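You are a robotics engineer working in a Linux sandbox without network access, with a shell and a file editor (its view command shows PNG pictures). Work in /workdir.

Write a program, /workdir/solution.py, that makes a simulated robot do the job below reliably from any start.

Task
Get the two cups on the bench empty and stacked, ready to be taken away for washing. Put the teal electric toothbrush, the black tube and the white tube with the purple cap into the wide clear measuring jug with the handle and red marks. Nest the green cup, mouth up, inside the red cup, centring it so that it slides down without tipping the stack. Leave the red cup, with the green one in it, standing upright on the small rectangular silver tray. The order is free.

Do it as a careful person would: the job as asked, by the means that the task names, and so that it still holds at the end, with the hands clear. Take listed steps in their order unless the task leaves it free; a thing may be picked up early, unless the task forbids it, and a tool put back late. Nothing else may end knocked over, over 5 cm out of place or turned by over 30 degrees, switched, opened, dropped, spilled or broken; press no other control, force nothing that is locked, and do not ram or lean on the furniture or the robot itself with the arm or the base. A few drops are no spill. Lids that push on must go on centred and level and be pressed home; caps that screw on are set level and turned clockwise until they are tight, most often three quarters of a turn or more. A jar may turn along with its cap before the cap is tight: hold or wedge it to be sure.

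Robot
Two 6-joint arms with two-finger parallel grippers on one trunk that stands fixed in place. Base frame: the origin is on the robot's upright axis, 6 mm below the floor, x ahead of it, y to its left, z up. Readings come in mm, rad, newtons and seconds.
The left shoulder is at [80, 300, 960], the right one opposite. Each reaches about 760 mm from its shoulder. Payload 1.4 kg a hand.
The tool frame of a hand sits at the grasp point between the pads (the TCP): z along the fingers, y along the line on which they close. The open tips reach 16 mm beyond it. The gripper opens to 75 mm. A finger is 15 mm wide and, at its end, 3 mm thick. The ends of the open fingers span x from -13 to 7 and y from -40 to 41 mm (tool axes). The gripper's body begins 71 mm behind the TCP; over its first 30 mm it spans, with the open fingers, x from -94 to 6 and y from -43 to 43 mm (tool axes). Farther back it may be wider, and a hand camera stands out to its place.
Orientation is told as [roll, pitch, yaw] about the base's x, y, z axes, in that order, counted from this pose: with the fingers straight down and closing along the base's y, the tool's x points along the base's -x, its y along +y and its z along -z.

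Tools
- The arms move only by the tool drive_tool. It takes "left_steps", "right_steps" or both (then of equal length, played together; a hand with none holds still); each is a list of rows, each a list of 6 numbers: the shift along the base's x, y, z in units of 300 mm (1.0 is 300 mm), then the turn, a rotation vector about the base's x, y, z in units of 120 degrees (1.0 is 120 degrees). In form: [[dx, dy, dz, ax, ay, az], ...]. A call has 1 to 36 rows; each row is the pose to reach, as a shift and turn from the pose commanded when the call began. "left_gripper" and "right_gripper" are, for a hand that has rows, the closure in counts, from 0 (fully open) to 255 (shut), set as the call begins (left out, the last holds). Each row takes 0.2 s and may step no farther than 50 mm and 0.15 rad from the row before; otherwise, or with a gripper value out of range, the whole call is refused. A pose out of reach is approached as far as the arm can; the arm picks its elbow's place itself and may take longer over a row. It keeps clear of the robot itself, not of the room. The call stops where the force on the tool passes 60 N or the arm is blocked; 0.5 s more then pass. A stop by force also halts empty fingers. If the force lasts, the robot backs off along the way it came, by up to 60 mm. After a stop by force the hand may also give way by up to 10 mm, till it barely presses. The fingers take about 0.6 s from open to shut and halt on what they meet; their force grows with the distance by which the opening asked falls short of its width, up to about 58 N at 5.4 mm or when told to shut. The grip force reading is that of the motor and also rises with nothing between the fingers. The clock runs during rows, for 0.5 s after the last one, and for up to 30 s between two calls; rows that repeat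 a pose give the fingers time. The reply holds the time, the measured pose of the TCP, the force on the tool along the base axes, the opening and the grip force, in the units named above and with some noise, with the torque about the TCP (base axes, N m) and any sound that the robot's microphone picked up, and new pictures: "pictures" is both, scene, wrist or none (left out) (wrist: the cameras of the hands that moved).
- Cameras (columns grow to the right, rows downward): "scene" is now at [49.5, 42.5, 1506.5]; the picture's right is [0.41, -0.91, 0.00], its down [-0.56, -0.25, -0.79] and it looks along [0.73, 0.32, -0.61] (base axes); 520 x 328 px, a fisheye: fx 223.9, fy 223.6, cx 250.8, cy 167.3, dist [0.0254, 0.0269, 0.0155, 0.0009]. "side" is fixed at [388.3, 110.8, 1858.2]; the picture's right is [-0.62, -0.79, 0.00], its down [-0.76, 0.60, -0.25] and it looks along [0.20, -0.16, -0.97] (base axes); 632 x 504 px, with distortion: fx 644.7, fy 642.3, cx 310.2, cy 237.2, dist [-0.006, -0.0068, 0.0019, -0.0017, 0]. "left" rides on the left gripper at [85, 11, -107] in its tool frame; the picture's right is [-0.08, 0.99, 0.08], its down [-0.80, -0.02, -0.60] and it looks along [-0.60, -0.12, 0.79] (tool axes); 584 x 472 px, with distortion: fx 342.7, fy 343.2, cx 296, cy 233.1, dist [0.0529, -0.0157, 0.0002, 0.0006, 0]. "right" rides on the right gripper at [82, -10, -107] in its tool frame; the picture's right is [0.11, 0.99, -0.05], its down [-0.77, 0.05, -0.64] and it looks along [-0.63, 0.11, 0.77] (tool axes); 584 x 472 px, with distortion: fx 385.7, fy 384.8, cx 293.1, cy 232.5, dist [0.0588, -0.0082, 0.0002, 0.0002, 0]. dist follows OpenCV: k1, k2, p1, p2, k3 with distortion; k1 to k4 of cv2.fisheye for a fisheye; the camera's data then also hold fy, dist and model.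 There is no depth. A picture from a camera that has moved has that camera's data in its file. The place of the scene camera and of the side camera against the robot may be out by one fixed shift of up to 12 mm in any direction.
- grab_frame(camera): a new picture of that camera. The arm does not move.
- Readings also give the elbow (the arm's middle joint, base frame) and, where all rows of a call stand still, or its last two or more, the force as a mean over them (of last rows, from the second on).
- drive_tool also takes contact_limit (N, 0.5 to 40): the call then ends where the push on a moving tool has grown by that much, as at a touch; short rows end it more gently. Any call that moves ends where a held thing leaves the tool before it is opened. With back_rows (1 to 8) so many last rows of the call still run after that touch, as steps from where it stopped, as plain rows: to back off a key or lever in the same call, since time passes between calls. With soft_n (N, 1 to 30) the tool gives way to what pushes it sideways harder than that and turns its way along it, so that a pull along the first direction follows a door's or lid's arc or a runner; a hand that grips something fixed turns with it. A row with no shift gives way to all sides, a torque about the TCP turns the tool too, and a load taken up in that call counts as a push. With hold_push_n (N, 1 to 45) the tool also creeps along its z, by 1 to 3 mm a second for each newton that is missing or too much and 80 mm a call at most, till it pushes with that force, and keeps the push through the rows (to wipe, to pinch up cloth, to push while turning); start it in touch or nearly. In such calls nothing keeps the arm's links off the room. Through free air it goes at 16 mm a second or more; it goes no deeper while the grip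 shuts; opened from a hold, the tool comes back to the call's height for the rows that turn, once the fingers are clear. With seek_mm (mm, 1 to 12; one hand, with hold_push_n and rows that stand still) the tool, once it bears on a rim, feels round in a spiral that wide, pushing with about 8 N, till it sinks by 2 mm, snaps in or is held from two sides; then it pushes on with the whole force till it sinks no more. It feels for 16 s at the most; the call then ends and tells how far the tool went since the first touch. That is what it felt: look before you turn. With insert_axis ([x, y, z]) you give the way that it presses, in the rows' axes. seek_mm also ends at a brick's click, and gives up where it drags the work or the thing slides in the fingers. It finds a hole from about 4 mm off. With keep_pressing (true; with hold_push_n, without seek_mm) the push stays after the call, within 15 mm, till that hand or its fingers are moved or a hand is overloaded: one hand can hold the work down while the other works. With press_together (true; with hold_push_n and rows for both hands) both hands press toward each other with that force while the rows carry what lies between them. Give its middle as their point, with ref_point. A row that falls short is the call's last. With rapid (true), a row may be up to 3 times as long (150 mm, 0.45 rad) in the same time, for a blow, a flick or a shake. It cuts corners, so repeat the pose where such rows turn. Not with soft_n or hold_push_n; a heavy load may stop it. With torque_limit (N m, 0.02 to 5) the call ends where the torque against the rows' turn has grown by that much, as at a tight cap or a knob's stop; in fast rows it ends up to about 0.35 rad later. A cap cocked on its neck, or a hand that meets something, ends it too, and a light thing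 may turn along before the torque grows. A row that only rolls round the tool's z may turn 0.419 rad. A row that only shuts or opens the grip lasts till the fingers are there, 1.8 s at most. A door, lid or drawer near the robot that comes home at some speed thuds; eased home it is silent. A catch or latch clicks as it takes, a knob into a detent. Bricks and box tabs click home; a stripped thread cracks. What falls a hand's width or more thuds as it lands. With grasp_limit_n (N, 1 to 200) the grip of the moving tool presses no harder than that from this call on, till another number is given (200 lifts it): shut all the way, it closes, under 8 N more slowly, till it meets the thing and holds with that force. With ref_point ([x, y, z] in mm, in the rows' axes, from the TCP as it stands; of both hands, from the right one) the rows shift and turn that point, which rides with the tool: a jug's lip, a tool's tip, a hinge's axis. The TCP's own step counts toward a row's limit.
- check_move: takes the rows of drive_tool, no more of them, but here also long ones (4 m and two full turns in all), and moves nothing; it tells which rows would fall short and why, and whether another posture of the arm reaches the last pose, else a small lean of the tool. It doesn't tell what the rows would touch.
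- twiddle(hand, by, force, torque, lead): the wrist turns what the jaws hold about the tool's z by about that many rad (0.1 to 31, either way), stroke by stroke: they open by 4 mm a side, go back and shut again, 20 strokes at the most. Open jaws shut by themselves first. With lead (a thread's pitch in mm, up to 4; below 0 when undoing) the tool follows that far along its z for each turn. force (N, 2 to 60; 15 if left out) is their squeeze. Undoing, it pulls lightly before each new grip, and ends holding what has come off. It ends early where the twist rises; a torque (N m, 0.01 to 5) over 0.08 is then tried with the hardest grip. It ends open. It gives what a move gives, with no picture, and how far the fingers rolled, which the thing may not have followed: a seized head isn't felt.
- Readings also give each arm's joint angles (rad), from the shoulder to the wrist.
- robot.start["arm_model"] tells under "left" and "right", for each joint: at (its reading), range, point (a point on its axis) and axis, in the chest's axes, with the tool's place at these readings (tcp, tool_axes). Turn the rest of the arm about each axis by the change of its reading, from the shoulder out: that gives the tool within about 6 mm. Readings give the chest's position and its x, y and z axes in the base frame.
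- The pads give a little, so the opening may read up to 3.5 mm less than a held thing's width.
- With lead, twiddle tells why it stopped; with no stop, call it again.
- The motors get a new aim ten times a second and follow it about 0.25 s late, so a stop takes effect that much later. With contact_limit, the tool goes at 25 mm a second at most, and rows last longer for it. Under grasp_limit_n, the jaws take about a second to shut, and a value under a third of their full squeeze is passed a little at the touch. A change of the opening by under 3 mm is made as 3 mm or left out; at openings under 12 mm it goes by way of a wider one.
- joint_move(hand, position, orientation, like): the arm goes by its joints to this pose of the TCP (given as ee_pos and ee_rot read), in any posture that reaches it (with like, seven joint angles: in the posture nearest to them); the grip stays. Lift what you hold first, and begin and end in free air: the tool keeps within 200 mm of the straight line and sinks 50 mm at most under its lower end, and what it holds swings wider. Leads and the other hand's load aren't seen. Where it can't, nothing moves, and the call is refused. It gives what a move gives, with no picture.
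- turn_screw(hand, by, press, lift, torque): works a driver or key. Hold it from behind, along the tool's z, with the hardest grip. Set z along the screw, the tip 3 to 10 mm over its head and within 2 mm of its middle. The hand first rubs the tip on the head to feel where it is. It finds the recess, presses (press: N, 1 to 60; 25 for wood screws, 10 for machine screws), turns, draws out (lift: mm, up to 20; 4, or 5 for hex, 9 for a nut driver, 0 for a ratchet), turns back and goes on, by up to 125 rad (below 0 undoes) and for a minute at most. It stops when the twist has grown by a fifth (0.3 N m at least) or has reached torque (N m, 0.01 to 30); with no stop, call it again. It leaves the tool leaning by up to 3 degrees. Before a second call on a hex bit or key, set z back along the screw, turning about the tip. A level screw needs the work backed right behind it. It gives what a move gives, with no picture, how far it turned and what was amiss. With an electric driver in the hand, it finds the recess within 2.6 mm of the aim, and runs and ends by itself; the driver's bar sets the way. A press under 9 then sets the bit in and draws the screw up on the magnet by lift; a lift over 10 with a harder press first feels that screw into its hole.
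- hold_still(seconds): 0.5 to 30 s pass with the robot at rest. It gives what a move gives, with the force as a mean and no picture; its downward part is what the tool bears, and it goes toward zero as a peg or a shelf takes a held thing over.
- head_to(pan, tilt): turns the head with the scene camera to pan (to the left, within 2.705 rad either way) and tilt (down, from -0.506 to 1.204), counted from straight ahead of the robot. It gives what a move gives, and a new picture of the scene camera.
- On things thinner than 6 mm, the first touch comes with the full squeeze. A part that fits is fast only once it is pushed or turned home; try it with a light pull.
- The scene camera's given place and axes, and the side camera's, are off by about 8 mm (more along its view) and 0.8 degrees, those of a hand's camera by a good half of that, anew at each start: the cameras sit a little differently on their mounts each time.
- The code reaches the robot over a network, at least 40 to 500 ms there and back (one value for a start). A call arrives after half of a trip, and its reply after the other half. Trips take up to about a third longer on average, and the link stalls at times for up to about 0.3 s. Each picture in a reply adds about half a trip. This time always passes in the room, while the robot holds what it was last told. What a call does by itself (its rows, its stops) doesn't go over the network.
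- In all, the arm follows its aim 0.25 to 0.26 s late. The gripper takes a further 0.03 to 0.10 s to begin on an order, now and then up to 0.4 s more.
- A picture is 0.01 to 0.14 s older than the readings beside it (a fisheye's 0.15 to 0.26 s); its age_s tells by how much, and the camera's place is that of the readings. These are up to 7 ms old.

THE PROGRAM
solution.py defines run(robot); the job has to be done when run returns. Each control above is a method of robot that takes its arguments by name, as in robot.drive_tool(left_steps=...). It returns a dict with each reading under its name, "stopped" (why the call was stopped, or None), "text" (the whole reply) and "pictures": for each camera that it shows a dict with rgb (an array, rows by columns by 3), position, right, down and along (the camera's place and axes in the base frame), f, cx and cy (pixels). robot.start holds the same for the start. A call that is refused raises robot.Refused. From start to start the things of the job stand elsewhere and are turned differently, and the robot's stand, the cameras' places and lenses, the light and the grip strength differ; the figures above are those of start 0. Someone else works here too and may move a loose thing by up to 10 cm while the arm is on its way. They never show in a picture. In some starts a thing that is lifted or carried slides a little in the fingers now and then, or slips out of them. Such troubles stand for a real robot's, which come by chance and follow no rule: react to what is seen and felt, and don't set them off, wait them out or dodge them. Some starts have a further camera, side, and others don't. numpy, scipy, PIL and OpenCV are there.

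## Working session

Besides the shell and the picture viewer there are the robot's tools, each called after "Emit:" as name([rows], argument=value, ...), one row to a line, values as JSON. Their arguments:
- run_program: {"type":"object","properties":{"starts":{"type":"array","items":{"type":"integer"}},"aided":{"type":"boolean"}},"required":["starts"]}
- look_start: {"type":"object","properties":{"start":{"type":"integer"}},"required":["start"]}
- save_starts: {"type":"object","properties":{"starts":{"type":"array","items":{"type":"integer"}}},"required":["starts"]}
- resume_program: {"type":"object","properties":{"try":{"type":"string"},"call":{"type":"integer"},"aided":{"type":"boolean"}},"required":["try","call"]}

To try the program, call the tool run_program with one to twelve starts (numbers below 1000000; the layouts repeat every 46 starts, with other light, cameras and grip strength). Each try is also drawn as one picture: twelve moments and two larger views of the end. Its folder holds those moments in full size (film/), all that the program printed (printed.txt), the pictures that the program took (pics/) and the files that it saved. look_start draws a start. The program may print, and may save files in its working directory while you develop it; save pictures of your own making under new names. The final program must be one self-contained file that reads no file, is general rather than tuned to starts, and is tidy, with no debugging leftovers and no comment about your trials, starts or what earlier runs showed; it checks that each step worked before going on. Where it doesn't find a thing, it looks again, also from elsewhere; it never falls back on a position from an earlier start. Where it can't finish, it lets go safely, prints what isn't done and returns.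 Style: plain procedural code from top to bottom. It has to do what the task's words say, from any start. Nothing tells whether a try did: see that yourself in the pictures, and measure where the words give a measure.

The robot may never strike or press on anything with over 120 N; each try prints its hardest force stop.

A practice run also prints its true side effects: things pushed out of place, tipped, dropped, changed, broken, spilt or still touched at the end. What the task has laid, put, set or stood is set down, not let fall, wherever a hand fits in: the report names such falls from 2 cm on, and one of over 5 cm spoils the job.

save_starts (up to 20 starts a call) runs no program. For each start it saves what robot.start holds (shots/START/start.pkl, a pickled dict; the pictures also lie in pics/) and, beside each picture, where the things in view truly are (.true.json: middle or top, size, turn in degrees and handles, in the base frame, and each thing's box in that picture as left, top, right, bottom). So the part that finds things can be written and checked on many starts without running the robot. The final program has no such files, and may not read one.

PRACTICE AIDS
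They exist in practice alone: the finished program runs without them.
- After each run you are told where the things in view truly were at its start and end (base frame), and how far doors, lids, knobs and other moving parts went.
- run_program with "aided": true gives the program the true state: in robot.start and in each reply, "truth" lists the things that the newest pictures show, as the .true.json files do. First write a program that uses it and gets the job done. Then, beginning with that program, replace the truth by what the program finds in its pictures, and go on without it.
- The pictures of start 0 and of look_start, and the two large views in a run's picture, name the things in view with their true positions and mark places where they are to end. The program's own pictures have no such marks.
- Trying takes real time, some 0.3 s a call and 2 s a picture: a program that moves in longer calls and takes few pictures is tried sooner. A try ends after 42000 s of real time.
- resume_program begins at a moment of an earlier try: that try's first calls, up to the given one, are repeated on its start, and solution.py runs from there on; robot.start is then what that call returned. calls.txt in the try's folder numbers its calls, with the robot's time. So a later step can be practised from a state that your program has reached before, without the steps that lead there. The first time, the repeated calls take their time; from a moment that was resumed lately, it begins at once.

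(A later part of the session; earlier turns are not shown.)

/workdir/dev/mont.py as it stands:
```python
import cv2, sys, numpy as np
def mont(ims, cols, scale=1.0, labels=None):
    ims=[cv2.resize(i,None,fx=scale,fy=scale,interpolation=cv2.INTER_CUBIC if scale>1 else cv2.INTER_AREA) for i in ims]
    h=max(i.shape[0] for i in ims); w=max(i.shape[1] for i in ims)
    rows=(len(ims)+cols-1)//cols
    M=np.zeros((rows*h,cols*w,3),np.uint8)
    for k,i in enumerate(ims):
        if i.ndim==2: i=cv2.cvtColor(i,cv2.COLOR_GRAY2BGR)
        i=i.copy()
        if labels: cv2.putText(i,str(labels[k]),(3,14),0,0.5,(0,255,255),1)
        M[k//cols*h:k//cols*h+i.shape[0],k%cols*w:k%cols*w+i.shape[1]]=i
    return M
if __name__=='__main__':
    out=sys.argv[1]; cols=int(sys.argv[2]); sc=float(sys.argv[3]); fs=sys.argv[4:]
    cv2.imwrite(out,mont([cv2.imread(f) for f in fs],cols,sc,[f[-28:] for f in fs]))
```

View /tmp/a.png

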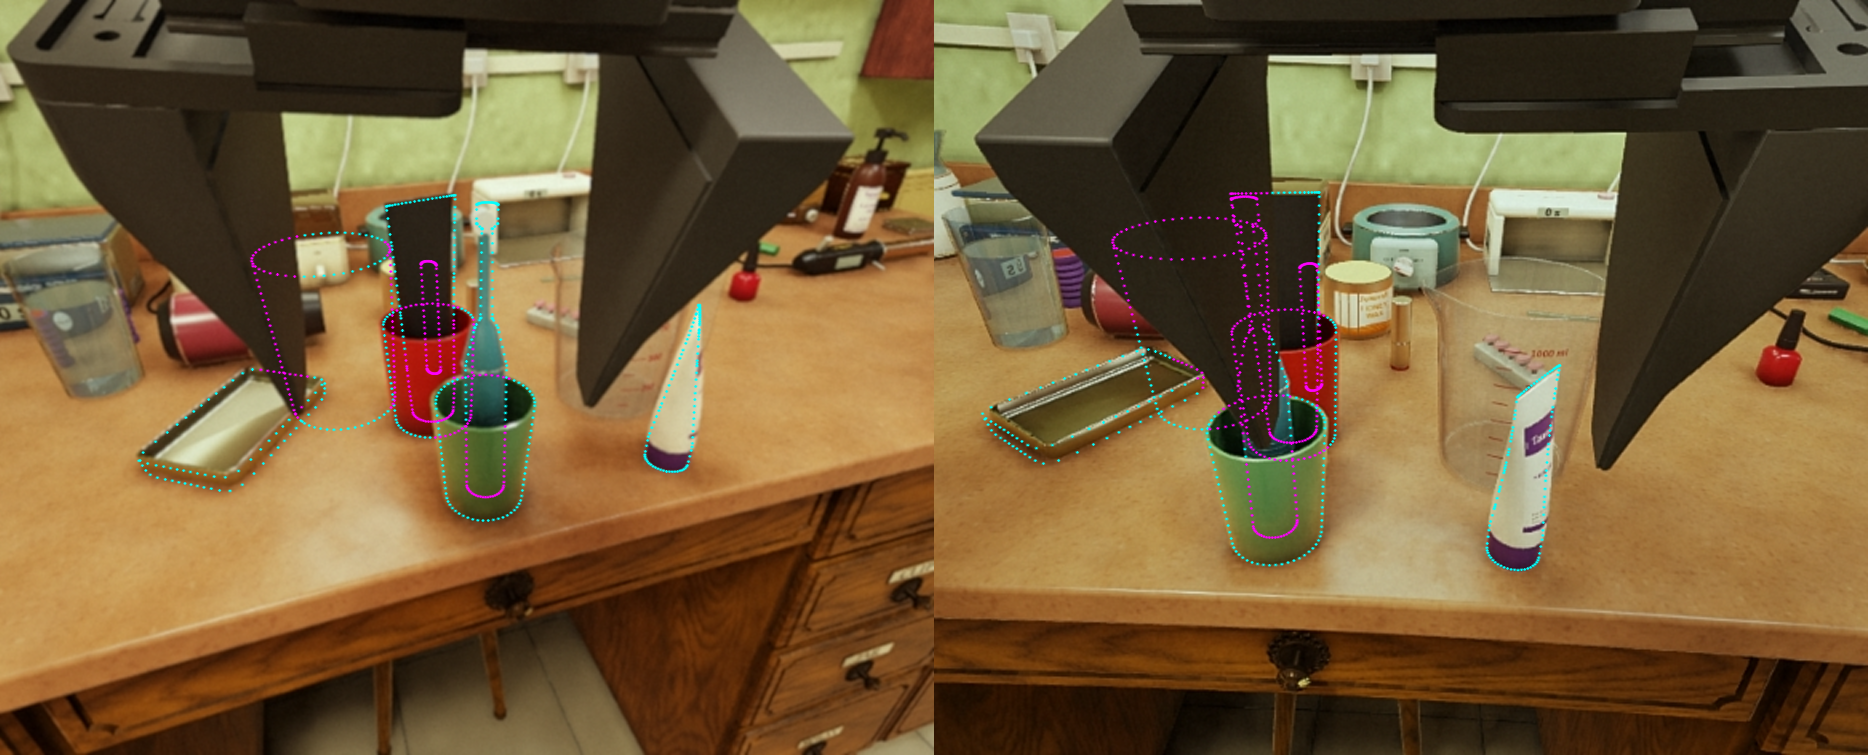

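```bash
cd /workdir && ls . parts dev runs && cat parts/1_head.py
```

```text
.:
dev
parts
pics
runs
shots
solution.py
start0

dev:
ba.py
cal0.py
design.py
errfit.py
explore2.py
explore_base.py
geo.py
kin.py
mont.py
off.py
tab.py

parts:
1_head.py
2_shapes.py
3_pictures.py
4_find.py

runs:
003_start0
004_start0
004_start1
004_start2
004_start3
005_start0
005_start1
005_start13
005_start17
005_start2
005_start24
005_start29
005_start3
005_start34
005_start4
005_start5
005_start7
006_start0
"""Put the toothbrush and both tubes into the jug, then stack the two cups on the tray.

The hand cameras first survey the bench. That calibrates both arms and locates the things, by fitting
their outlines to the pictures. Then one arm moves a thing at a time while the other arm watches.

Lengths are in mm. A pose is a 4 x 4 matrix in the base frame; a thing's origin is the middle of its foot.
"""
import itertools

import cv2
import numpy as np
from scipy.spatial.transform import Rotation

# ---------------------------------------------------------------- the robot

HANDS = {"left": 1, "right": -1}
OTHER = {"left": "right", "right": "left"}
UPPER_ARM, FOREARM, WRIST_LINK, ELBOW_ZERO = 264.0, 252.3, 74.0, 0.24
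WRIST_TO_TCP = np.array([44.0, 0.0, 166.4])
JOINT_LOW = np.array([-2.0, -1.5, 0.45, -1.535, -1.535, -2.055])
JOINT_HIGH = np.array([2.0, 2.0, 2.9, 1.535, 1.535, 2.055])
FRICTION = np.radians([0.17, 0.4, 0.45, 0.45, 0.3, 0.28])  # how far each joint trails its command
BACKLASH = np.radians([0.14, 0.03, 0.01, 0.02, 0.045, 0.03])  # how far each link trails its motor
FULL_GAP = 75.0

# Poses of the left hand (x, y, z, heading, pitch from straight down, roll); the right hand mirrors them.
RAISED = (310, 300, 990, 0, 0, 0)
HOME = (365, 290, 1085, -25, 25, 0)
SURVEY = [(320, 380, 1000, 10, 50, 50), (330, 450, 1040, -40, 55, -50), (490, 400, 1200, -35, 58, 68), HOME,
          (430, 100, 1160, -80, 57, -85), (330, 20, 1000, -30, 55, -85), (310, 60, 1010, 25, 52, 0),
          (350, 80, 1050, 5, 22, 10), (390, 70, 1110, -15, 37, 85)]

# Convex pieces of a finger, as corners (x, z, thickness) in the tool frame.
FINGER = [[(4, 16, 3), (-6, 16, 3), (5, -5, 5), (-23, -5, 5)],
          [(5, -5, 5), (-23, -5, 5), (5, -54, 22), (-70, -54, 22)],
          [(5, -53, 24), (-92, -53, 24), (5, -67, 24), (-92, -67, 24)]]

# ---------------------------------------------------------------- the things

BRUSH, BLACK, WHITE = "toothbrush", "black tube", "white tube"
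RED, GREEN, JUG, HANDLE, TRAY = "red cup", "green cup", "jug", "jug handle", "tray"
COLOURS = ["red", "green", "teal", "black", "white", "purple"]

# Cross-sections from the foot up: height, half length, half width, colour above that height.
SECTIONS = {
    GREEN: [(0, 29, 29, "green"), (85, 34, 34, None)],
    RED: [(0, 35, 35, "red"), (95, 38, 38, None)],
    BRUSH: [(0, 14, 14, "teal"), (103, 13.5, 13.5, "teal"), (130, 7.5, 7.5, "teal"), (137, 3.7, 3.7, "teal"),
            (193, 3, 3, "white"), (196, 6, 6, "white"), (206, 6, 6, None)],
    BLACK: [(0, 19, 19, "black"), (25, 20.5, 20.5, "black"), (190, 29, 0.7, None)],
    WHITE: [(0, 16.5, 16.5, "purple"), (17, 16.5, 16.5, "white"), (125, 24, 0.7, None)],
    JUG: [(0, 47.5, 47.5, None), (145, 55, 55, None)],
    HANDLE: [(20, 6.5, 10, None), (125, 6.5, 10, None)],
    TRAY: [(0, 73, 43, None), (16, 75, 45, None)],
}
HANDLE_REACH = 88.0
WALL, FLOOR = 3.0, {GREEN: 5.0, RED: 5.0, JUG: 5.0, TRAY: 3.0}
SEARCH_AREA = (420, 820, -520, 460)
BENCH_HEIGHTS = range(780, 870, 10)

arms = {}  # per hand: its readings, its commanded pose, its calibration and what it holds
poses = {}  # per thing: where it was last seen
room = {}  # the height of the bench and its front edge


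# ---------------------------------------------------------------- poses

def shift(offset):
    offset = np.asarray(offset, float)
    pose = np.tile(np.eye(4), offset.shape[:-1] + (1, 1))
    pose[..., :3, 3] = offset
    return pose


def turn(axis, angle):
    i, j = {"x": (1, 2), "y": (2, 0), "z": (0, 1)}[axis]
    pose = np.tile(np.eye(4), np.shape(angle) + (1, 1))
    pose[..., i, i] = pose[..., j, j] = np.cos(angle)
    pose[..., j, i] = np.sin(angle)
    pose[..., i, j] = -np.sin(angle)
    return pose


def apply(pose, points):
    return points @ np.swapaxes(pose[..., :3, :3], -1, -2) + pose[..., None, :3, 3]


def nudged(pose, step):
    """The pose turned about its own origin by step[:3] and shifted by step[3:], in base axes."""
    moved = shift(pose[:3, 3] + step[3:6])
    moved[:3, :3] = Rotation.from_rotvec(step[:3]).as_matrix() @ pose[:3, :3]
    return moved


def step_between(start, end):
    return np.r_[Rotation.from_matrix(end[:3, :3] @ start[:3, :3].T).as_rotvec(), end[:3, 3] - start[:3, 3]]


def norm(vectors):
    return np.linalg.norm(vectors, axis=-1)


def unit(vectors):
    return vectors / (norm(vectors)[..., None] + 1e-9)


def distance(pose, other):
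    return norm(pose[..., :3, 3] - other[..., :3, 3])


def tilt(pose):
    return np.degrees(np.arccos(np.clip(pose[..., 2, 2], -1, 1)))


def pointing(heading, pitch, roll=0.0):
    """A tool attitude, from angles in degrees."""
    return turn("z", np.radians(heading)) @ turn("y", np.pi - np.radians(pitch)) @ turn("z", np.radians(roll))


# ---------------------------------------------------------------- kinematics

def chain(hand, joints):
    """Shoulder, elbow, end of the forearm and wrist centre, and the pose of the tool."""
    q = np.moveaxis(joints, -1, 0)
    out = np.stack([np.cos(q[0]), np.sin(q[0]), 0 * q[0]], -1)
    points = [[60, 300 * HANDS[hand], 960] + 20 * out]
    slopes = [q[1], q[1] + q[2] - ELBOW_ZERO, q[1] + q[2] + q[3]]
    for length, slope in zip((UPPER_ARM, FOREARM, WRIST_LINK), slopes):
        slope = np.asarray(slope)[..., None]
        points.append(points[-1] + length * (np.sin(slope) * out + np.cos(slope) * [0, 0, 1]))
    attitude = turn("z", q[0]) @ turn("y", slopes[2]) @ turn("x", q[4]) @ turn("z", q[5])
    return np.stack(points, -2), shift(points[-1]) @ attitude @ shift(WRIST_TO_TCP)


def forward(hand, joints):
    return chain(hand, joints)[1]


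def inverse(hand, pose):
    """Joints for a tool pose. Out of reach, the elbow comes out straighter than its limit."""
    wrist = (pose @ shift(-WRIST_TO_TCP))[..., :3, 3] - [60, 300 * HANDS[hand], 960]
    heading = np.arctan2(wrist[..., 1], wrist[..., 0])
    local = turn("z", -heading) @ pose
    slope = np.arctan2(local[..., 0, 2], local[..., 2, 2]) % (2 * np.pi)
    out = np.hypot(wrist[..., 0], wrist[..., 1]) - 20 - WRIST_LINK * np.sin(slope)
    up = wrist[..., 2] - WRIST_LINK * np.cos(slope)
    bend = np.arccos(np.clip((out ** 2 + up ** 2 - UPPER_ARM ** 2 - FOREARM ** 2) / (2 * UPPER_ARM * FOREARM), -1, 1))
    shoulder = np.arctan2(out, up) - np.arctan2(FOREARM * np.sin(bend), UPPER_ARM + FOREARM * np.cos(bend))
    return np.stack([heading, shoulder, bend + ELBOW_ZERO, slope - shoulder - bend - ELBOW_ZERO,
                     -np.arcsin(np.clip(local[..., 1, 2], -1, 1)), np.arctan2(local[..., 1, 0], local[..., 1, 1])], -1)


def joint_room(joints):
    return np.minimum(joints - JOINT_LOW, JOINT_HIGH - joints).min(-1)


def joint_error(hand, joints):
    """True minus read joint angles: the calibrated offsets, and the sag under the arm's own weight."""
    slope = joints[..., 1:4].sum(-1)
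    sag = np.zeros(joints.shape)
    sag[..., 1] = 0.32 * np.sin(joints[..., 1])
    sag[..., 3] = 0.43 * np.sin(slope)
    sag[..., 4] = 0.5 * np.cos(slope) * np.sin(joints[..., 4])
    return arms[hand]["errors"][:6] + np.radians(sag)


def tool_at(hand, joints, way=0):
    """The true tool pose at these readings; way is the direction in which each joint moved last."""
    return forward(hand, joints + joint_error(hand, joints) - BACKLASH * way)


def tool_now(hand):
    return tool_at(hand, arms[hand]["joints"], arms[hand]["way"])


def joints_for(hand, pose):
    """The readings at which the tool truly has this pose."""
    joints = inverse(hand, pose)
    return joints - joint_error(hand, joints)


def posture(hand, named):
    x, y, z, heading, pitch, roll = named
    side = HANDS[hand]
    return inverse(hand, shift([x, side * y, z]) @ pointing(side * heading, pitch, side * roll))
```

```bash
cd /workdir && cat parts/2_shapes.py parts/3_pictures.py
```

```text
# ---------------------------------------------------------------- shapes

def height(name):
    return SECTIONS[name][-1][0]


def half_axes(name, z):
    heights, lengths, widths, _ = zip(*SECTIONS[name])
    return np.interp(z, heights, lengths), np.interp(z, heights, widths)


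def colour_at(name, z):
    """Index into COLOURS, or -1 for clear and shiny things."""
    colour = [section[3] for section in SECTIONS[name][:-1] if section[0] <= max(z, SECTIONS[name][0][0])][-1]
    return COLOURS.index(colour) if colour else -1


def ring(name, z, count=48):
    """Points round a thing's cross-section."""
    length, width = half_axes(name, z)
    angle = np.arange(count) * 2 * np.pi / count
    x, y = np.cos(angle), np.sin(angle)
    squareness = (np.abs(x) ** 16 + np.abs(y) ** 16) ** (1 / 16) if name == TRAY else 1
    return np.c_[length * x / squareness, width * y / squareness, np.full(count, z)]


def build_edges(name):
    """The edges of a thing's mesh: middle, vector, normals of the two faces, colour, and whether on the rim."""
    heights = [section[0] for section in SECTIONS[name]]
    levels = np.unique(np.concatenate([np.linspace(a, b, 2 + int((b - a) / 6)) for a, b in zip(heights, heights[1:])]))
    rings = [ring(name, z) for z in levels]
    grid = np.array([rings[0] * [0, 0, 1]] + rings + [rings[-1] * [0, 0, 1]])
    ahead = np.roll(grid, -1, 1)
    faces = unit(np.cross(ahead[1:] - grid[:-1], grid[1:] - ahead[:-1]))
    upright = (grid[1:-2], grid[2:-1], faces[1:-1], np.roll(faces, 1, 1)[1:-1])
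    level = (grid[1:-1], ahead[1:-1], faces[:-1], faces[1:])
    start, end, face, other = (np.concatenate(pair).reshape(-1, 3) for pair in zip(upright, level))
    middle = (start + end) / 2
    return {"middle": middle, "vector": end - start, "face": face, "other": other,
            "colour": np.array([colour_at(name, z) for z in middle[:, 2]]), "rim": middle[:, 2] == heights[-1]}


EDGES = {name: build_edges(name) for name in SECTIONS}


def outline(name, pose, eye):
    """A thing's outline as seen from the eye: points, outward normals, tangents and colours."""
    edges = EDGES[name]
    sight = edges["middle"] - (eye - pose[:3, 3]) @ pose[:3, :3]
    shown = (sight * edges["face"]).sum(1) * (sight * edges["other"]).sum(1) < 0
    if name in (JUG, TRAY):
        shown |= edges["rim"]
    normals = unit(np.cross(sight[shown], edges["vector"][shown]))
    normals *= np.sign((normals * (edges["face"] + edges["other"])[shown]).sum(1))[:, None]
    return (apply(pose, edges["middle"][shown]), normals @ pose[:3, :3].T,
            edges["vector"][shown] @ pose[:3, :3].T, edges["colour"][shown])


def box(xs, ys, zs):
    return np.array(list(itertools.product(xs, ys, zs)), float)


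def hand_pieces(gap):
    """Convex pieces in the tool frame: the fingers, the plate, the motors, the camera's stalk and the camera."""
    fingers = [np.array([(x, side * (gap / 2 + y), z) for x, z, thick in piece for y in (0, thick)])
               for piece in FINGER for side in (1, -1)]
    return fingers + [box((-94, 6), (-44, 44), (-85, -66)), box((-85, -17), (-31, 31), (-195, -85)),
                      box((-17, 70), (-10, 10), (-124, -112)), box((60, 91), (-22, 22), (-131, -101))]


def arm_pieces(hand, joints, gap):
    """Convex pieces of the whole arm in the base frame."""
    points, tool = chain(hand, joints + joint_error(hand, joints))
    ball = 45 * unit(box((-1, 0, 1), (-1, 0, 1), (-1, 0, 1)))
    return [apply(tool, piece) for piece in hand_pieces(gap)] + [np.r_[a + ball, b + ball]
                                                                 for a, b in zip(points, points[1:])]


def gap_to(name, pose, points):
    """Distance from points to a thing's material, below zero within it."""
    x, y, z = np.moveaxis((points - pose[:3, 3]) @ pose[:3, :3], -1, 0)
    length, width = half_axes(name, z)
    if name == TRAY:
        side = np.maximum(np.abs(x) - length, np.abs(y) - width)
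    elif name == HANDLE:
        side, z = np.maximum(np.abs(x + 13) - 21, np.abs(y) - 12), z - 12
    else:
        side = np.hypot(np.maximum(np.abs(x) - (length - width), 0), y) - width
    ends = np.maximum(z - height(name), -z)
    gap = np.where((side > 0) & (ends > 0), np.hypot(side, ends), np.maximum(side, ends))
    if name in FLOOR:
        gap = np.maximum(gap, np.minimum(-side - WALL, z - FLOOR[name]))
    return gap


# ---------------------------------------------------------------- pictures

def make_view(hand, picture):
    """A hand camera's picture, with the state of both arms when it was taken."""
    told = shift(picture["position"])
    told[:3, :3] = Rotation.from_matrix(np.array([picture[k] for k in ("right", "down", "along")]).T).as_matrix()
    return {"hand": hand, "rgb": np.ascontiguousarray(picture["rgb"], np.uint8),
            "lens": np.array([[picture["f"], 0, picture["cx"]], [0, picture.get("fy", picture["f"]), picture["cy"]],
                              [0, 0, 1]], float),
            "dist": np.array(picture.get("dist", np.zeros(5)), float),
            "mount": np.linalg.inv(forward(hand, arms[hand]["joints"])) @ told,
            "way": arms[hand]["way"], "arms": {h: (arm["joints"], arm["gap"]) for h, arm in arms.items()}}


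def camera_pose(view):
    hand = view["hand"]
    return tool_at(hand, view["arms"][hand][0], view["way"]) @ nudged(view["mount"], arms[hand]["errors"][6:])


def project(view, points):
    """Pixels and depths of points in the base frame."""
    x, y, depth = np.moveaxis((points - view["pose"][:3, 3]) @ view["pose"][:3, :3], -1, 0)
    x, y = x / np.maximum(depth, 5), y / np.maximum(depth, 5)
    k1, k2, p1, p2, k3 = view["dist"]
    r2 = np.minimum(x * x + y * y, 2)
    radial = 1 + r2 * (k1 + r2 * (k2 + r2 * k3)) + 2 * (p1 * y + p2 * x)
    (fx, _, cx), (_, fy, cy), _ = view["lens"]
    return np.stack([cx + fx * (x * radial + p2 * r2), cy + fy * (y * radial + p1 * r2)], -1), depth


def sample(image, pixels):
    """Image values at a two-dimensional array of pixels; zero outside the image."""
    return cv2.remap(image, pixels.astype(np.float32), None, cv2.INTER_LINEAR)


def draw_depth(view, depth_map, pieces):
    """The depth map with these convex pieces drawn in, each at its mean depth."""
    drawn = np.full(depth_map.shape, 1e4, np.float32)
    for pixels, depth in sorted((project(view, piece) for piece in pieces), key=lambda shown: -shown[1].mean()):
        if depth.min() > 10:
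            hull = cv2.convexHull(np.int32(pixels.round()))
            cv2.fillConvexPoly(drawn, hull, depth.mean())
            cv2.polylines(drawn, [hull], True, depth.mean(), 5)
    return np.minimum(depth_map, drawn)


def cover(view, name):
    """Depth map of all that may hide the named thing: the arms and the other opaque things."""
    pieces = [apply(pose, np.r_[ring(other, low[0], 16), ring(other, high[0], 16)])
              for other, pose in poses.items() if other not in (name, JUG, HANDLE, TRAY)
              for low, high in zip(SECTIONS[other], SECTIONS[other][1:])]
    return draw_depth(view, view["depth"], pieces)


def in_sight(depth_map, pixels, depth):
    rows, columns = depth_map.shape
    x, y = np.moveaxis(np.int32(pixels.round()), -1, 0)
    inside = (depth > 30) & (x > 2) & (y > 2) & (x < columns - 3) & (y < rows - 3)
    return inside & (depth < depth_map[y * inside, x * inside] - 15)


def ramp(value, low, high):
    return np.clip((value - low) / (high - low), 0, 1)


def white_balance(views):
    """Channel gains that make the brightest unclipped parts of these pictures grey."""
    pixels = np.concatenate([view["rgb"][::4, ::4].reshape(-1, 3) for view in views])
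    pixels = pixels[pixels.max(1) < 250]
    white = pixels[pixels.min(1) >= np.percentile(pixels.min(1), 98)].mean(0)
    return np.float32(white.mean() / white)


def develop(view):
    """Add to a view its true camera pose, its colour maps, its edge map and the depth map of the arms."""
    hand = view["hand"]
    view["pose"] = camera_pose(view)
    image = cv2.GaussianBlur(np.float32(view["rgb"]), (0, 0), 0.7) * arms[hand]["gains"]
    hue, saturation, value = cv2.split(cv2.cvtColor(image / 255, cv2.COLOR_RGB2HSV))

    def near(middle, width):
        return ramp(np.abs((hue - middle + 180) % 360 - 180), width + 5, width - 5)

    vivid = ramp(saturation, 0.15, 0.28) * ramp(saturation * value, 0.03, 0.07)
    view["colours"] = np.uint8(255 * np.stack([
        near(357, 17) * ramp(saturation, 0.5, 0.7) * vivid, near(105, 50) * vivid, near(187, 32) * vivid,
        ramp(value, 0.42, 0.26) * ramp(saturation * value, 0.18, 0.1),
        ramp(saturation, 0.3, 0.15) * ramp(value, 0.4, 0.55), near(300, 42) * vivid], -1))

    # Edge strength against its surroundings, with the edge's direction as a doubled angle.
    dx, dy = (cv2.Scharr(image, -1, *order, scale=1 / 32) for order in ((1, 0), (0, 1)))
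    xx, xy, yy = (cv2.GaussianBlur((a * b).mean(2), (0, 0), 0.7) for a, b in ((dx, dx), (dx, dy), (dy, dy)))
    scale = cv2.dilate(xx + yy, np.ones((5, 5))) + 2 + 2 * np.percentile(xx + yy, 30)
    view["edges"] = np.stack([(xx - yy) / scale, 2 * xy / scale], -1).astype(np.float32)

    pieces = arm_pieces(hand, *view["arms"][hand])[:7] + arm_pieces(OTHER[hand], *view["arms"][OTHER[hand]])
    view["depth"] = draw_depth(view, np.full(image.shape[:2], 1e4, np.float32), pieces)
    return view


def doubled(direction):
    """Cosine and sine of twice the angle of a direction, which is the same for its opposite."""
    x, y = np.moveaxis(unit(direction), -1, 0)
    return np.stack([x * x - y * y, 2 * x * y], -1)


def match_features(views):
    """Features seen in two views: the numbers of both views, and both rays in the cameras' frames."""
    sift = cv2.SIFT_create(contrastThreshold=0.02, enable_precise_upscale=True)
    rays, looks = [], []
    for view in views:
        points, look = sift.detectAndCompute(cv2.cvtColor(view["rgb"], cv2.COLOR_RGB2GRAY), None)
        flat = cv2.undistortPoints(np.array([[point.pt] for point in points]), view["lens"], view["dist"])[:, 0]
        rays.append(unit(np.c_[flat, np.ones(len(flat))]))
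        looks.append(np.sqrt(look / look.sum(1, keepdims=True)))
    matches = []
    for i, j in itertools.combinations(range(len(views)), 2):
        unlike = 1 - looks[i] @ looks[j].T
        best = unlike.argmin(1)
        first, second = np.partition(unlike, 1, 1)[:, :2].T
        mutual = unlike.argmin(0)[best] == np.arange(len(best))
        on_gripper = norm(rays[i] - rays[j][best]) < 0.006
        good = mutual & (first < 0.6 * second) & ~on_gripper
        matches.append((np.full(good.sum(), i), np.full(good.sum(), j), rays[i][good], rays[j][best[good]]))
    return [np.concatenate(column) for column in zip(*matches)]


def calibrate(views):
    """Find the joint offsets and camera mounts at which the rays of matched features meet. Tells how many do."""
    first, second, first_rays, second_rays = match_features(views)
    spread = np.array([0.025, 0.012, 0.012, 0.035, 0.035, 0.05, 0.005, 0.005, 0.005, 3, 3, 3])

    def misses(guess):
        arms["left"]["errors"], arms["right"]["errors"] = guess.reshape(2, -1) * spread
        cameras = np.array([camera_pose(view) for view in views])
        a = np.einsum("nij,nj->ni", cameras[first, :3, :3], first_rays)
        b = np.einsum("nij,nj->ni", cameras[second, :3, :3], second_rays)
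        baseline = cameras[first, :3, 3] - cameras[second, :3, 3]
        plane = np.cross(a, baseline)
        return views[0]["lens"][0, 0] * (plane * b).sum(1) / np.hypot(norm(plane), norm(np.cross(b, baseline)))

    guess = np.zeros(2 * len(spread))
    identity = np.eye(len(guess))
    for pixels in (40, 30, 20, 15, 12, 8, 5, 3, 2, 1.5, 1, 1, 0.7, 0.7, 0.7, 0.7, 0.7, 0.7):
        miss = misses(guess)
        slopes = np.array([(misses(guess + 1e-3 * axis) - miss) / 1e-3 for axis in identity])
        weighted = slopes / (1 + (miss / pixels) ** 2) ** 1.5 / max(pixels, 1) ** 2
        guess -= np.linalg.solve(weighted @ slopes.T + identity, weighted @ miss + guess)
    return (np.abs(misses(guess)) < 1).sum()
```

```bash
cd /workdir && cat parts/4_find.py; cat dev/off.py; cat /tmp/t.py; cat dev/explore_base.py dev/explore2.py
```

```text
# ---------------------------------------------------------------- finding things

def measure_outline(name, pose, view, depth_map, reach):
    """Seek the true edge across each visible outline point, about reach mm either way.

    Gives the points, their normals, the mm to the edge, its weight, and the visible and the matching length.
    """
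    points, normals, tangents, colours = outline(name, pose, view["pose"][:3, 3])
    (pixels, outward, along), depths = project(view, np.array([points, points + normals, points + tangents]))
    seen = in_sight(depth_map, pixels, depths[0])
    if seen.sum() < 6:
        return None
    outward, along, pixels, colours = (outward - pixels)[seen], (along - pixels)[seen], pixels[seen], colours[seen]
    pixel = 1 / np.median(norm(outward))
    reach = max(reach, 1.3 * pixel)
    offsets = np.linspace(-2.5, 2.5, 2 * int(3.5 * reach / pixel) + 1) * reach
    line = pixels[:, None] + offsets[:, None] * outward[:, None]
    strength = np.maximum(-(sample(view["edges"], line) * doubled(along)[:, None]).sum(-1), 0)
    if colours[0] >= 0:
        beside = 2.5 * unit(outward)[:, None]
        within, beyond = (sample(view["colours"], line + side * beside)[np.arange(len(line)), :, colours] / 255
                          for side in (-1, 1))
        strength *= np.sqrt((0.1 + 0.9 * within) * (1 - 0.7 * beyond))
    belief = strength ** 3 * np.exp(-0.5 * (offsets / reach) ** 2) + 1e-6
    offset = belief @ offsets / belief.sum(1)
    variance = belief @ offsets ** 2 / belief.sum(1) - offset ** 2
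    length = norm(along) * pixel
    weight = np.minimum(length / 6, 1) * ramp(belief.max(1), 0, 0.3) / (variance + pixel ** 2)
    on_edge = strength[:, np.abs(offsets) <= pixel].max(1)
    return points[seen], normals[seen], offset, weight, length.sum(), length @ on_edge


def fit(name, start, views, freedom, reach=6.0):
    """Fit a thing's outline to the views; freedom is how far (degrees, mm) it is expected to turn and shift.

    Each view may be off by a small shift of its own. Gives the pose, and a score from 0 to 1.
    """
    views = [view for view in views if measure_outline(name, start, view, view["depth"], 0)]
    depth_maps = [cover(view, name) for view in views]
    slack = [0.3 + distance(view["pose"], start) / 500 for view in views]
    stiffness = 1 / np.r_[np.radians(freedom[:3]), freedom[3:], np.repeat(slack, 3)] ** 2
    state = np.zeros(len(stiffness))
    for stage in (1, 0.8, 0.6, 0.45, 0.3, 0.2, 0.1, 0):
        pose = nudged(start, state)
        matrix, vector, visible, matching = np.diag(stiffness), -stiffness * state, 0, 0
        for k, (view, depth_map) in enumerate(zip(views, depth_maps)):
            own = slice(6 + 3 * k, 9 + 3 * k)
            found = measure_outline(name, shift(state[own]) @ pose, view, depth_map, stage * reach)
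            if found:
                points, normals, offset, weight, length, matched = found
                slopes = np.zeros((len(points), len(state)))
                slopes[:, :3] = np.cross(points - pose[:3, 3], normals)
                slopes[:, 3:6] = slopes[:, own] = normals
                matrix += slopes.T * weight @ slopes
                vector += slopes.T * weight @ offset
                visible, matching = visible + length, matching + matched
        state += np.linalg.solve(matrix, vector)
    return nudged(start, state), matching / (visible + 40)


def slice_evidence(views, depth_maps, grid):
    """Over a level grid of points: the mean colour maps and the mean edge, turned into the grid's plane."""
    total, count = np.zeros(grid.shape[:2] + (len(COLOURS) + 2,), np.float32), np.ones(grid.shape[:2])
    for view, depth_map in zip(views, depth_maps):
        pixels, depth = project(view, grid)
        seen = in_sight(depth_map, pixels, depth)
        edge = sample(cv2.GaussianBlur(view["edges"], (0, 0), 1), pixels)[seen]
        angle = np.arctan2(edge[:, 1], edge[:, 0]) / 2
        normal = np.c_[np.cos(angle), np.sin(angle)]
        normal = np.stack([(np.gradient(pixels, axis=k)[seen] * normal).sum(1) for k in (0, 1)], -1)
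        total[seen] += np.c_[sample(view["colours"], pixels)[seen] / 255, norm(edge)[:, None] * doubled(normal)]
        count += seen
    return total / np.float32(count[..., None])


def probes(name, attitude):
    """Points of a thing so turned, each with the evidence expected there: its colours, and edges on its top."""
    channels = np.eye(len(COLOURS) + 2)
    found = []
    if tilt(attitude) < 1 and name != BRUSH:
        rim = apply(attitude, ring(name, height(name), 32))
        edges = -doubled((np.roll(rim, 1, 0) - np.roll(rim, -1, 0))[:, :2]) @ channels[-2:]
        found += list(zip(rim, edges / len(rim)))
    if colour_at(name, 0) >= 0:
        for z in np.array([0.07, 0.35, 0.6, 0.9]) * height(name):
            colour, (length, width) = channels[colour_at(name, z)], half_axes(name, z)
            middle = (attitude @ [0, 0, z, 1])[:3]
            for side in ([1, 0, 0], [-1, 0, 0], [0, 1, 0], [0, -1, 0]):
                found.append((middle + 0.7 * width * np.array(side), colour / 16))
                found.append((middle + (length + 12) * np.array(side), -colour / 24))
    return found


def search(name, views, attitudes, area, count=4):
    """The likeliest poses of a thing in the area, with one of these attitudes (which include its height)."""
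    cell, border = 2.5, 90 if tilt(attitudes[0]) > 1 else 36
    xs, ys = (np.arange(low - cell * border, high + cell * border, cell) for low, high in (area[:2], area[2:]))
    depth_maps = [cover(view, name) for view in views]
    slices = {}
    scores = np.zeros((len(attitudes), len(xs) - 2 * border, len(ys) - 2 * border), np.float32)
    for score, attitude in zip(scores, attitudes):
        for point, expected in probes(name, attitude):
            z = round(point[2])
            if z not in slices:
                grid = np.stack(np.meshgrid(xs, ys, [z], indexing="ij"), -1)[:, :, 0]
                slices[z] = np.moveaxis(slice_evidence(views, depth_maps, grid), -1, 0).copy()
            i, j = border + np.int32(np.round(point[:2] / cell))
            for k in np.flatnonzero(expected):
                score += expected[k] * slices[z][k, i:i + score.shape[0], j:j + score.shape[1]]
    found = []
    for _ in range(count):
        k, i, j = np.unravel_index(scores.argmax(), scores.shape)
        found.append((scores[k, i, j], shift([xs[i + border], ys[j + border], 0]) @ attitudes[k]))
        scores[:, max(i - 5, 0):i + 6, max(j - 5, 0):j + 6] = -1
    return [pose for score, pose in found if score >= 0.6 * found[0][0]]


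def standing(name, z):
    """The attitudes in which a thing can stand at this height."""
    step = {TRAY: 4, BLACK: 15, WHITE: 15}.get(name, 180)
    return shift([0, 0, z]) @ turn("z", np.radians(np.arange(0, 180, step)))


def best_fit(name, starts, views, freedom):
    return max((fit(name, start, views, freedom) for start in starts), key=lambda result: result[1], default=(None, 0))


def find_handle(views):
    """The pose of the jug's handle: where, round the jug, its outline matches best."""
    depth_maps = [cover(view, HANDLE) for view in views]

    def score(pose):
        found = [measure_outline(HANDLE, pose, view, depth_map, 0) for view, depth_map in zip(views, depth_maps)]
        return sum(one[5] for one in found if one) / (200 + sum(one[4] for one in found if one))

    return max(poses[JUG] @ turn("z", np.radians(np.arange(0, 360, 1.5))) @ shift([HANDLE_REACH, 0, 0]), key=score)


import sys,glob,time,pickle,os
sys.path.insert(0,'/workdir/dev')
from mont import mont
exec(compile(''.join(open(f).read() for f in sorted(glob.glob('/workdir/parts/*.py'))),'sol','exec'))
np.set_printoptions(precision=1,suppress=True,linewidth=180)
TN={BRUSH:'electric toothbrush',BLACK:'face wash tube',WHITE:'hair gel tube',GREEN:'rinse mug',RED:'red cup',JUG:'measuring jug',TRAY:'jewellery tray'}
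RUNS=['runs/006_start0']+[f'runs/005_start{s}' for s in(1,2,3,4,5,7,13,17,24,29,34)]
def true_poses(T):
    P={}
    for n,k in TN.items():
        t=T[k];P[n]=shift([*t['centre'][:2],t['foot_top_z'][0]])@turn('z',np.radians(t['yaw']))
    P[JUG]=P[JUG]@shift([-14,0,0]);P[HANDLE]=P[JUG]@shift([HANDLE_REACH,0,0]);return P
def rd(r):
    for h in HANDS:
        p=shift(r[h+'_ee_pos']);p[:3,:3]=Rotation.from_euler('xyz',r[h+'_ee_rot']).as_matrix()@np.diag([-1,1,-1])
        q=r[h+'_joint angles'];s=HANDS[h];u=np.array([-s*q[0],q[1],q[3],q[4],-s*(q[5]-np.pi/2),-s*q[6]]) if os.environ.get('JQ') else inverse(h,p)
        a=arms.setdefault(h,dict(joints=u,way=np.zeros(6),errors=np.zeros(12)))
        a.update(way=np.where(abs(u-a['joints'])>.006,np.sign(u-a['joints']),a['way']),joints=u,gap=r[h+'_finger_gap'])
def survey_views(path,dev=True):
    L=pickle.load(open(path+'/log.pkl','rb'));arms.clear();poses.clear();V=[]
    for t,r in L:
        if 'left_ee_pos' in r: rd(r)
        if t[0]=='survey': V+=[make_view(h,c) for h,c in r['pictures'].items()]
    f=path+'/cal2.pkl'
    if not os.path.exists(f): calibrate(V);pickle.dump({h:arms[h]['errors'] for h in HANDS},open(f,'wb'))
    for h,e in pickle.load(open(f,'rb')).items(): arms[h]['errors']=e;arms[h]['gains']=white_balance([v for v in V if v['hand']==h])
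    return [develop(v) for v in V] if dev else V,true_poses({t['name']:t for _,r in L for t in r.get('truth',[])})
def draw(v,P,s=2,crop=None,size=150):
    im=cv2.resize(v['rgb'][...,::-1],None,fx=s,fy=s,interpolation=cv2.INTER_CUBIC)
    for n,p in P.items():
        px,d=project(v,outline(n,p,v['pose'][:3,3])[0]);ok=in_sight(cover(v,n),px,d)
        for q,o in zip(px,ok):
            if abs(q).max()<2000: cv2.circle(im,np.int32(((q+.5)*s-.5)*16),12,(255,255,0) if o else (255,0,255),-1,cv2.LINE_AA,4)
    if crop is not None:
        c=project(v,crop)[0]*s;up=project(v,crop+[0,0,5])[0]*s-c;k=size/200*v['lens'][0,0]*s/project(v,crop)[1]*200/300
        M=cv2.getRotationMatrix2D(tuple(c),np.degrees(np.arctan2(up[0],-up[1])),1/k);M[:,2]+=150-c
        return cv2.warpAffine(im,M,(300,300),flags=cv2.INTER_CUBIC)
    return im[::-1,::-1].copy()
exec(open('dev/off.py').read())
for path in RUNS:
    t=time.time();V,P=survey_views(path);o=[];t1=time.time()
    for n in (GREEN,RED,BLACK,BRUSH,WHITE,JUG,TRAY):
        C=search(n,V,standing(n,P[n][2,3]),SEARCH_AREA);F=sorted([fit(n,c,V,[.3,.3,20,20,20,5]) for c in C],key=lambda r:-r[1]);poses[n]=F[0][0]
        e=step_between(P[n],F[0][0]);sec=max([s for p,s in F if distance(p,F[0][0])>8],default=0)
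        o.append(f"{n[:3]} {e[3]:4.1f},{e[4]:4.1f},{e[5]:4.1f}"+(f" {(np.degrees(e[2])+90)%180-90:2.0f}" if n in(BLACK,WHITE,TRAY) else '')+f" [{F[0][1]*100:.0f}/{sec*100:2.0f}]")
    t2=time.time();H=find_handle(V)
    print(path[14:].ljust(2),' '.join(o),round(distance(H,P[HANDLE])),np.diff([t,t1,t2,time.time()]).round())
    if path==RUNS[0]: cv2.imwrite('/tmp/a.png',mont([draw(V[k],{**poses,HANDLE:H},1.6) for k in(7,16)],2))
LOG=[];S={}
def keep(tag,r):
    LOG.append((tag,r)); return r
def go(robot,tg,pic='wrist',tag='',**kw):
    U={h:ik(h,*t) if len(t)==2 else t for h,t in tg.items()}
    U={h:u for h,u in U.items() if u is not None}
    if len(U)<len(tg): print('unreachable',tg)
    if not U: return
    n=max(int(np.ceil(max(np.abs(u-S[h]).max()/0.07,np.linalg.norm(fk(h,u)[0]-fk(h,S[h])[0])/30,1))) for h,u in U.items())
    n=min(n,34)
    for h,u in U.items():
        p0,Q=fk(h,S[h]); rows=[]
        for i in range(n+2):
            p,R=fk(h,S[h]+(u-S[h])*min(1,(i+1)/n)); rows.append(list(map(float,np.r_[(p-p0)/300,Rot.from_matrix(R@Q.T).as_rotvec(degrees=True)/120])))
        kw[h+'_steps']=rows; S[h]=u
    r=keep((tag,dict(S)),robot.drive_tool(pictures=pic,**kw))
    if r['stopped'] or 'reach' in r['text']: print(r['text'])
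    return r
def begin(robot):
    keep(('start',None),robot.start)
    for h in SIDE: S[h]=ik(h,[398,SIDE[h]*300,890],R0)
HOME=(365,290,1085,-25,25,0)
P=[(320,380,1000,10,50,50),(330,450,1040,-40,55,-50),(490,400,1200,-35,58,70),HOME,(430,100,1160,-80,57,-85),(330,20,1000,-30,55,-85),(310,60,1010,25,52,0),(350,80,1050,5,22,10),(390,70,1110,-15,37,85)]
def mir(h,p):
    s=SIDE[h];return [p[0],s*p[1],p[2]],ori(s*p[3],p[4],s*p[5])
def run(robot):
    keep(('start',None),robot.start)
    for h in SIDE: S[h]=joints(robot.start,h)
    go(robot,{h:([310,300*SIDE[h],990],ori(0,0)) for h in SIDE},'none')
    go(robot,{h:mir(h,HOME) for h in SIDE},'none')
    keep(('head',None),robot.head_to(pan=0.0,tilt=0.85))
    if 'side' in robot.start['pictures']: keep(('side',None),robot.grab_frame(camera='side'))
    for h in SIDE:
        for p in P: go(robot,{h:mir(h,p)},tag='survey')
        go(robot,{h:mir(h,HOME)},'none')
    if abs(robot.start['left_ee_pos'][0]-396.8)<.01:
        go(robot,{'left':([400,200,1130],ori(-52,90,90))},'none')
        for roll,g in((0,0),(90,0),(-90,0),(-90,255),(-45,255)):
            R=ori(0,90,roll)
            go(robot,{'right':(np.array([500,-120,1130])+R@[44,0,0],R)},'wrist',tag='grip',right_gripper=g)
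            keep(('gripview',None),robot.grab_frame(camera='left'))
        for g in (0,64,128,192,230,255):
            r=go(robot,{'right':S['right']},'none',right_gripper=g);r=robot.hold_still(seconds=1);print(g,r['right_finger_gap'],r['right_grip_force'])
    pickle.dump(LOG,open('log.pkl','wb'))
if __name__=='__main__':
    HP=np.array([[0,40,16],[0,-40,16],[-94,50,-71],[-94,-50,-71],[100,0,-95],[0,60,-70],[0,-60,-70],[-44,0,-200]])
    U=[ik('left',[310,300,990],ori(0,0))]+[ik('left',*mir('left',p)) for p in [HOME]+P+[HOME]]
    for a,b in zip(U,U[1:]):
        Q=np.concatenate([(lambda p,R:p+HP@R.T)(*fk('left',a+(b-a)*t)) for t in np.linspace(0,1,20)])
        print(np.degrees(b).round(),np.maximum(Q[:,2]-1045,420-Q[:,0]).min().round(),Q[:,1].min().round(),Q[:,2].min().round())
    print(ik('left',[400,200,1130],ori(-52,90,90)),ik('right',[500,-120,1086],ori(0,90)))
```

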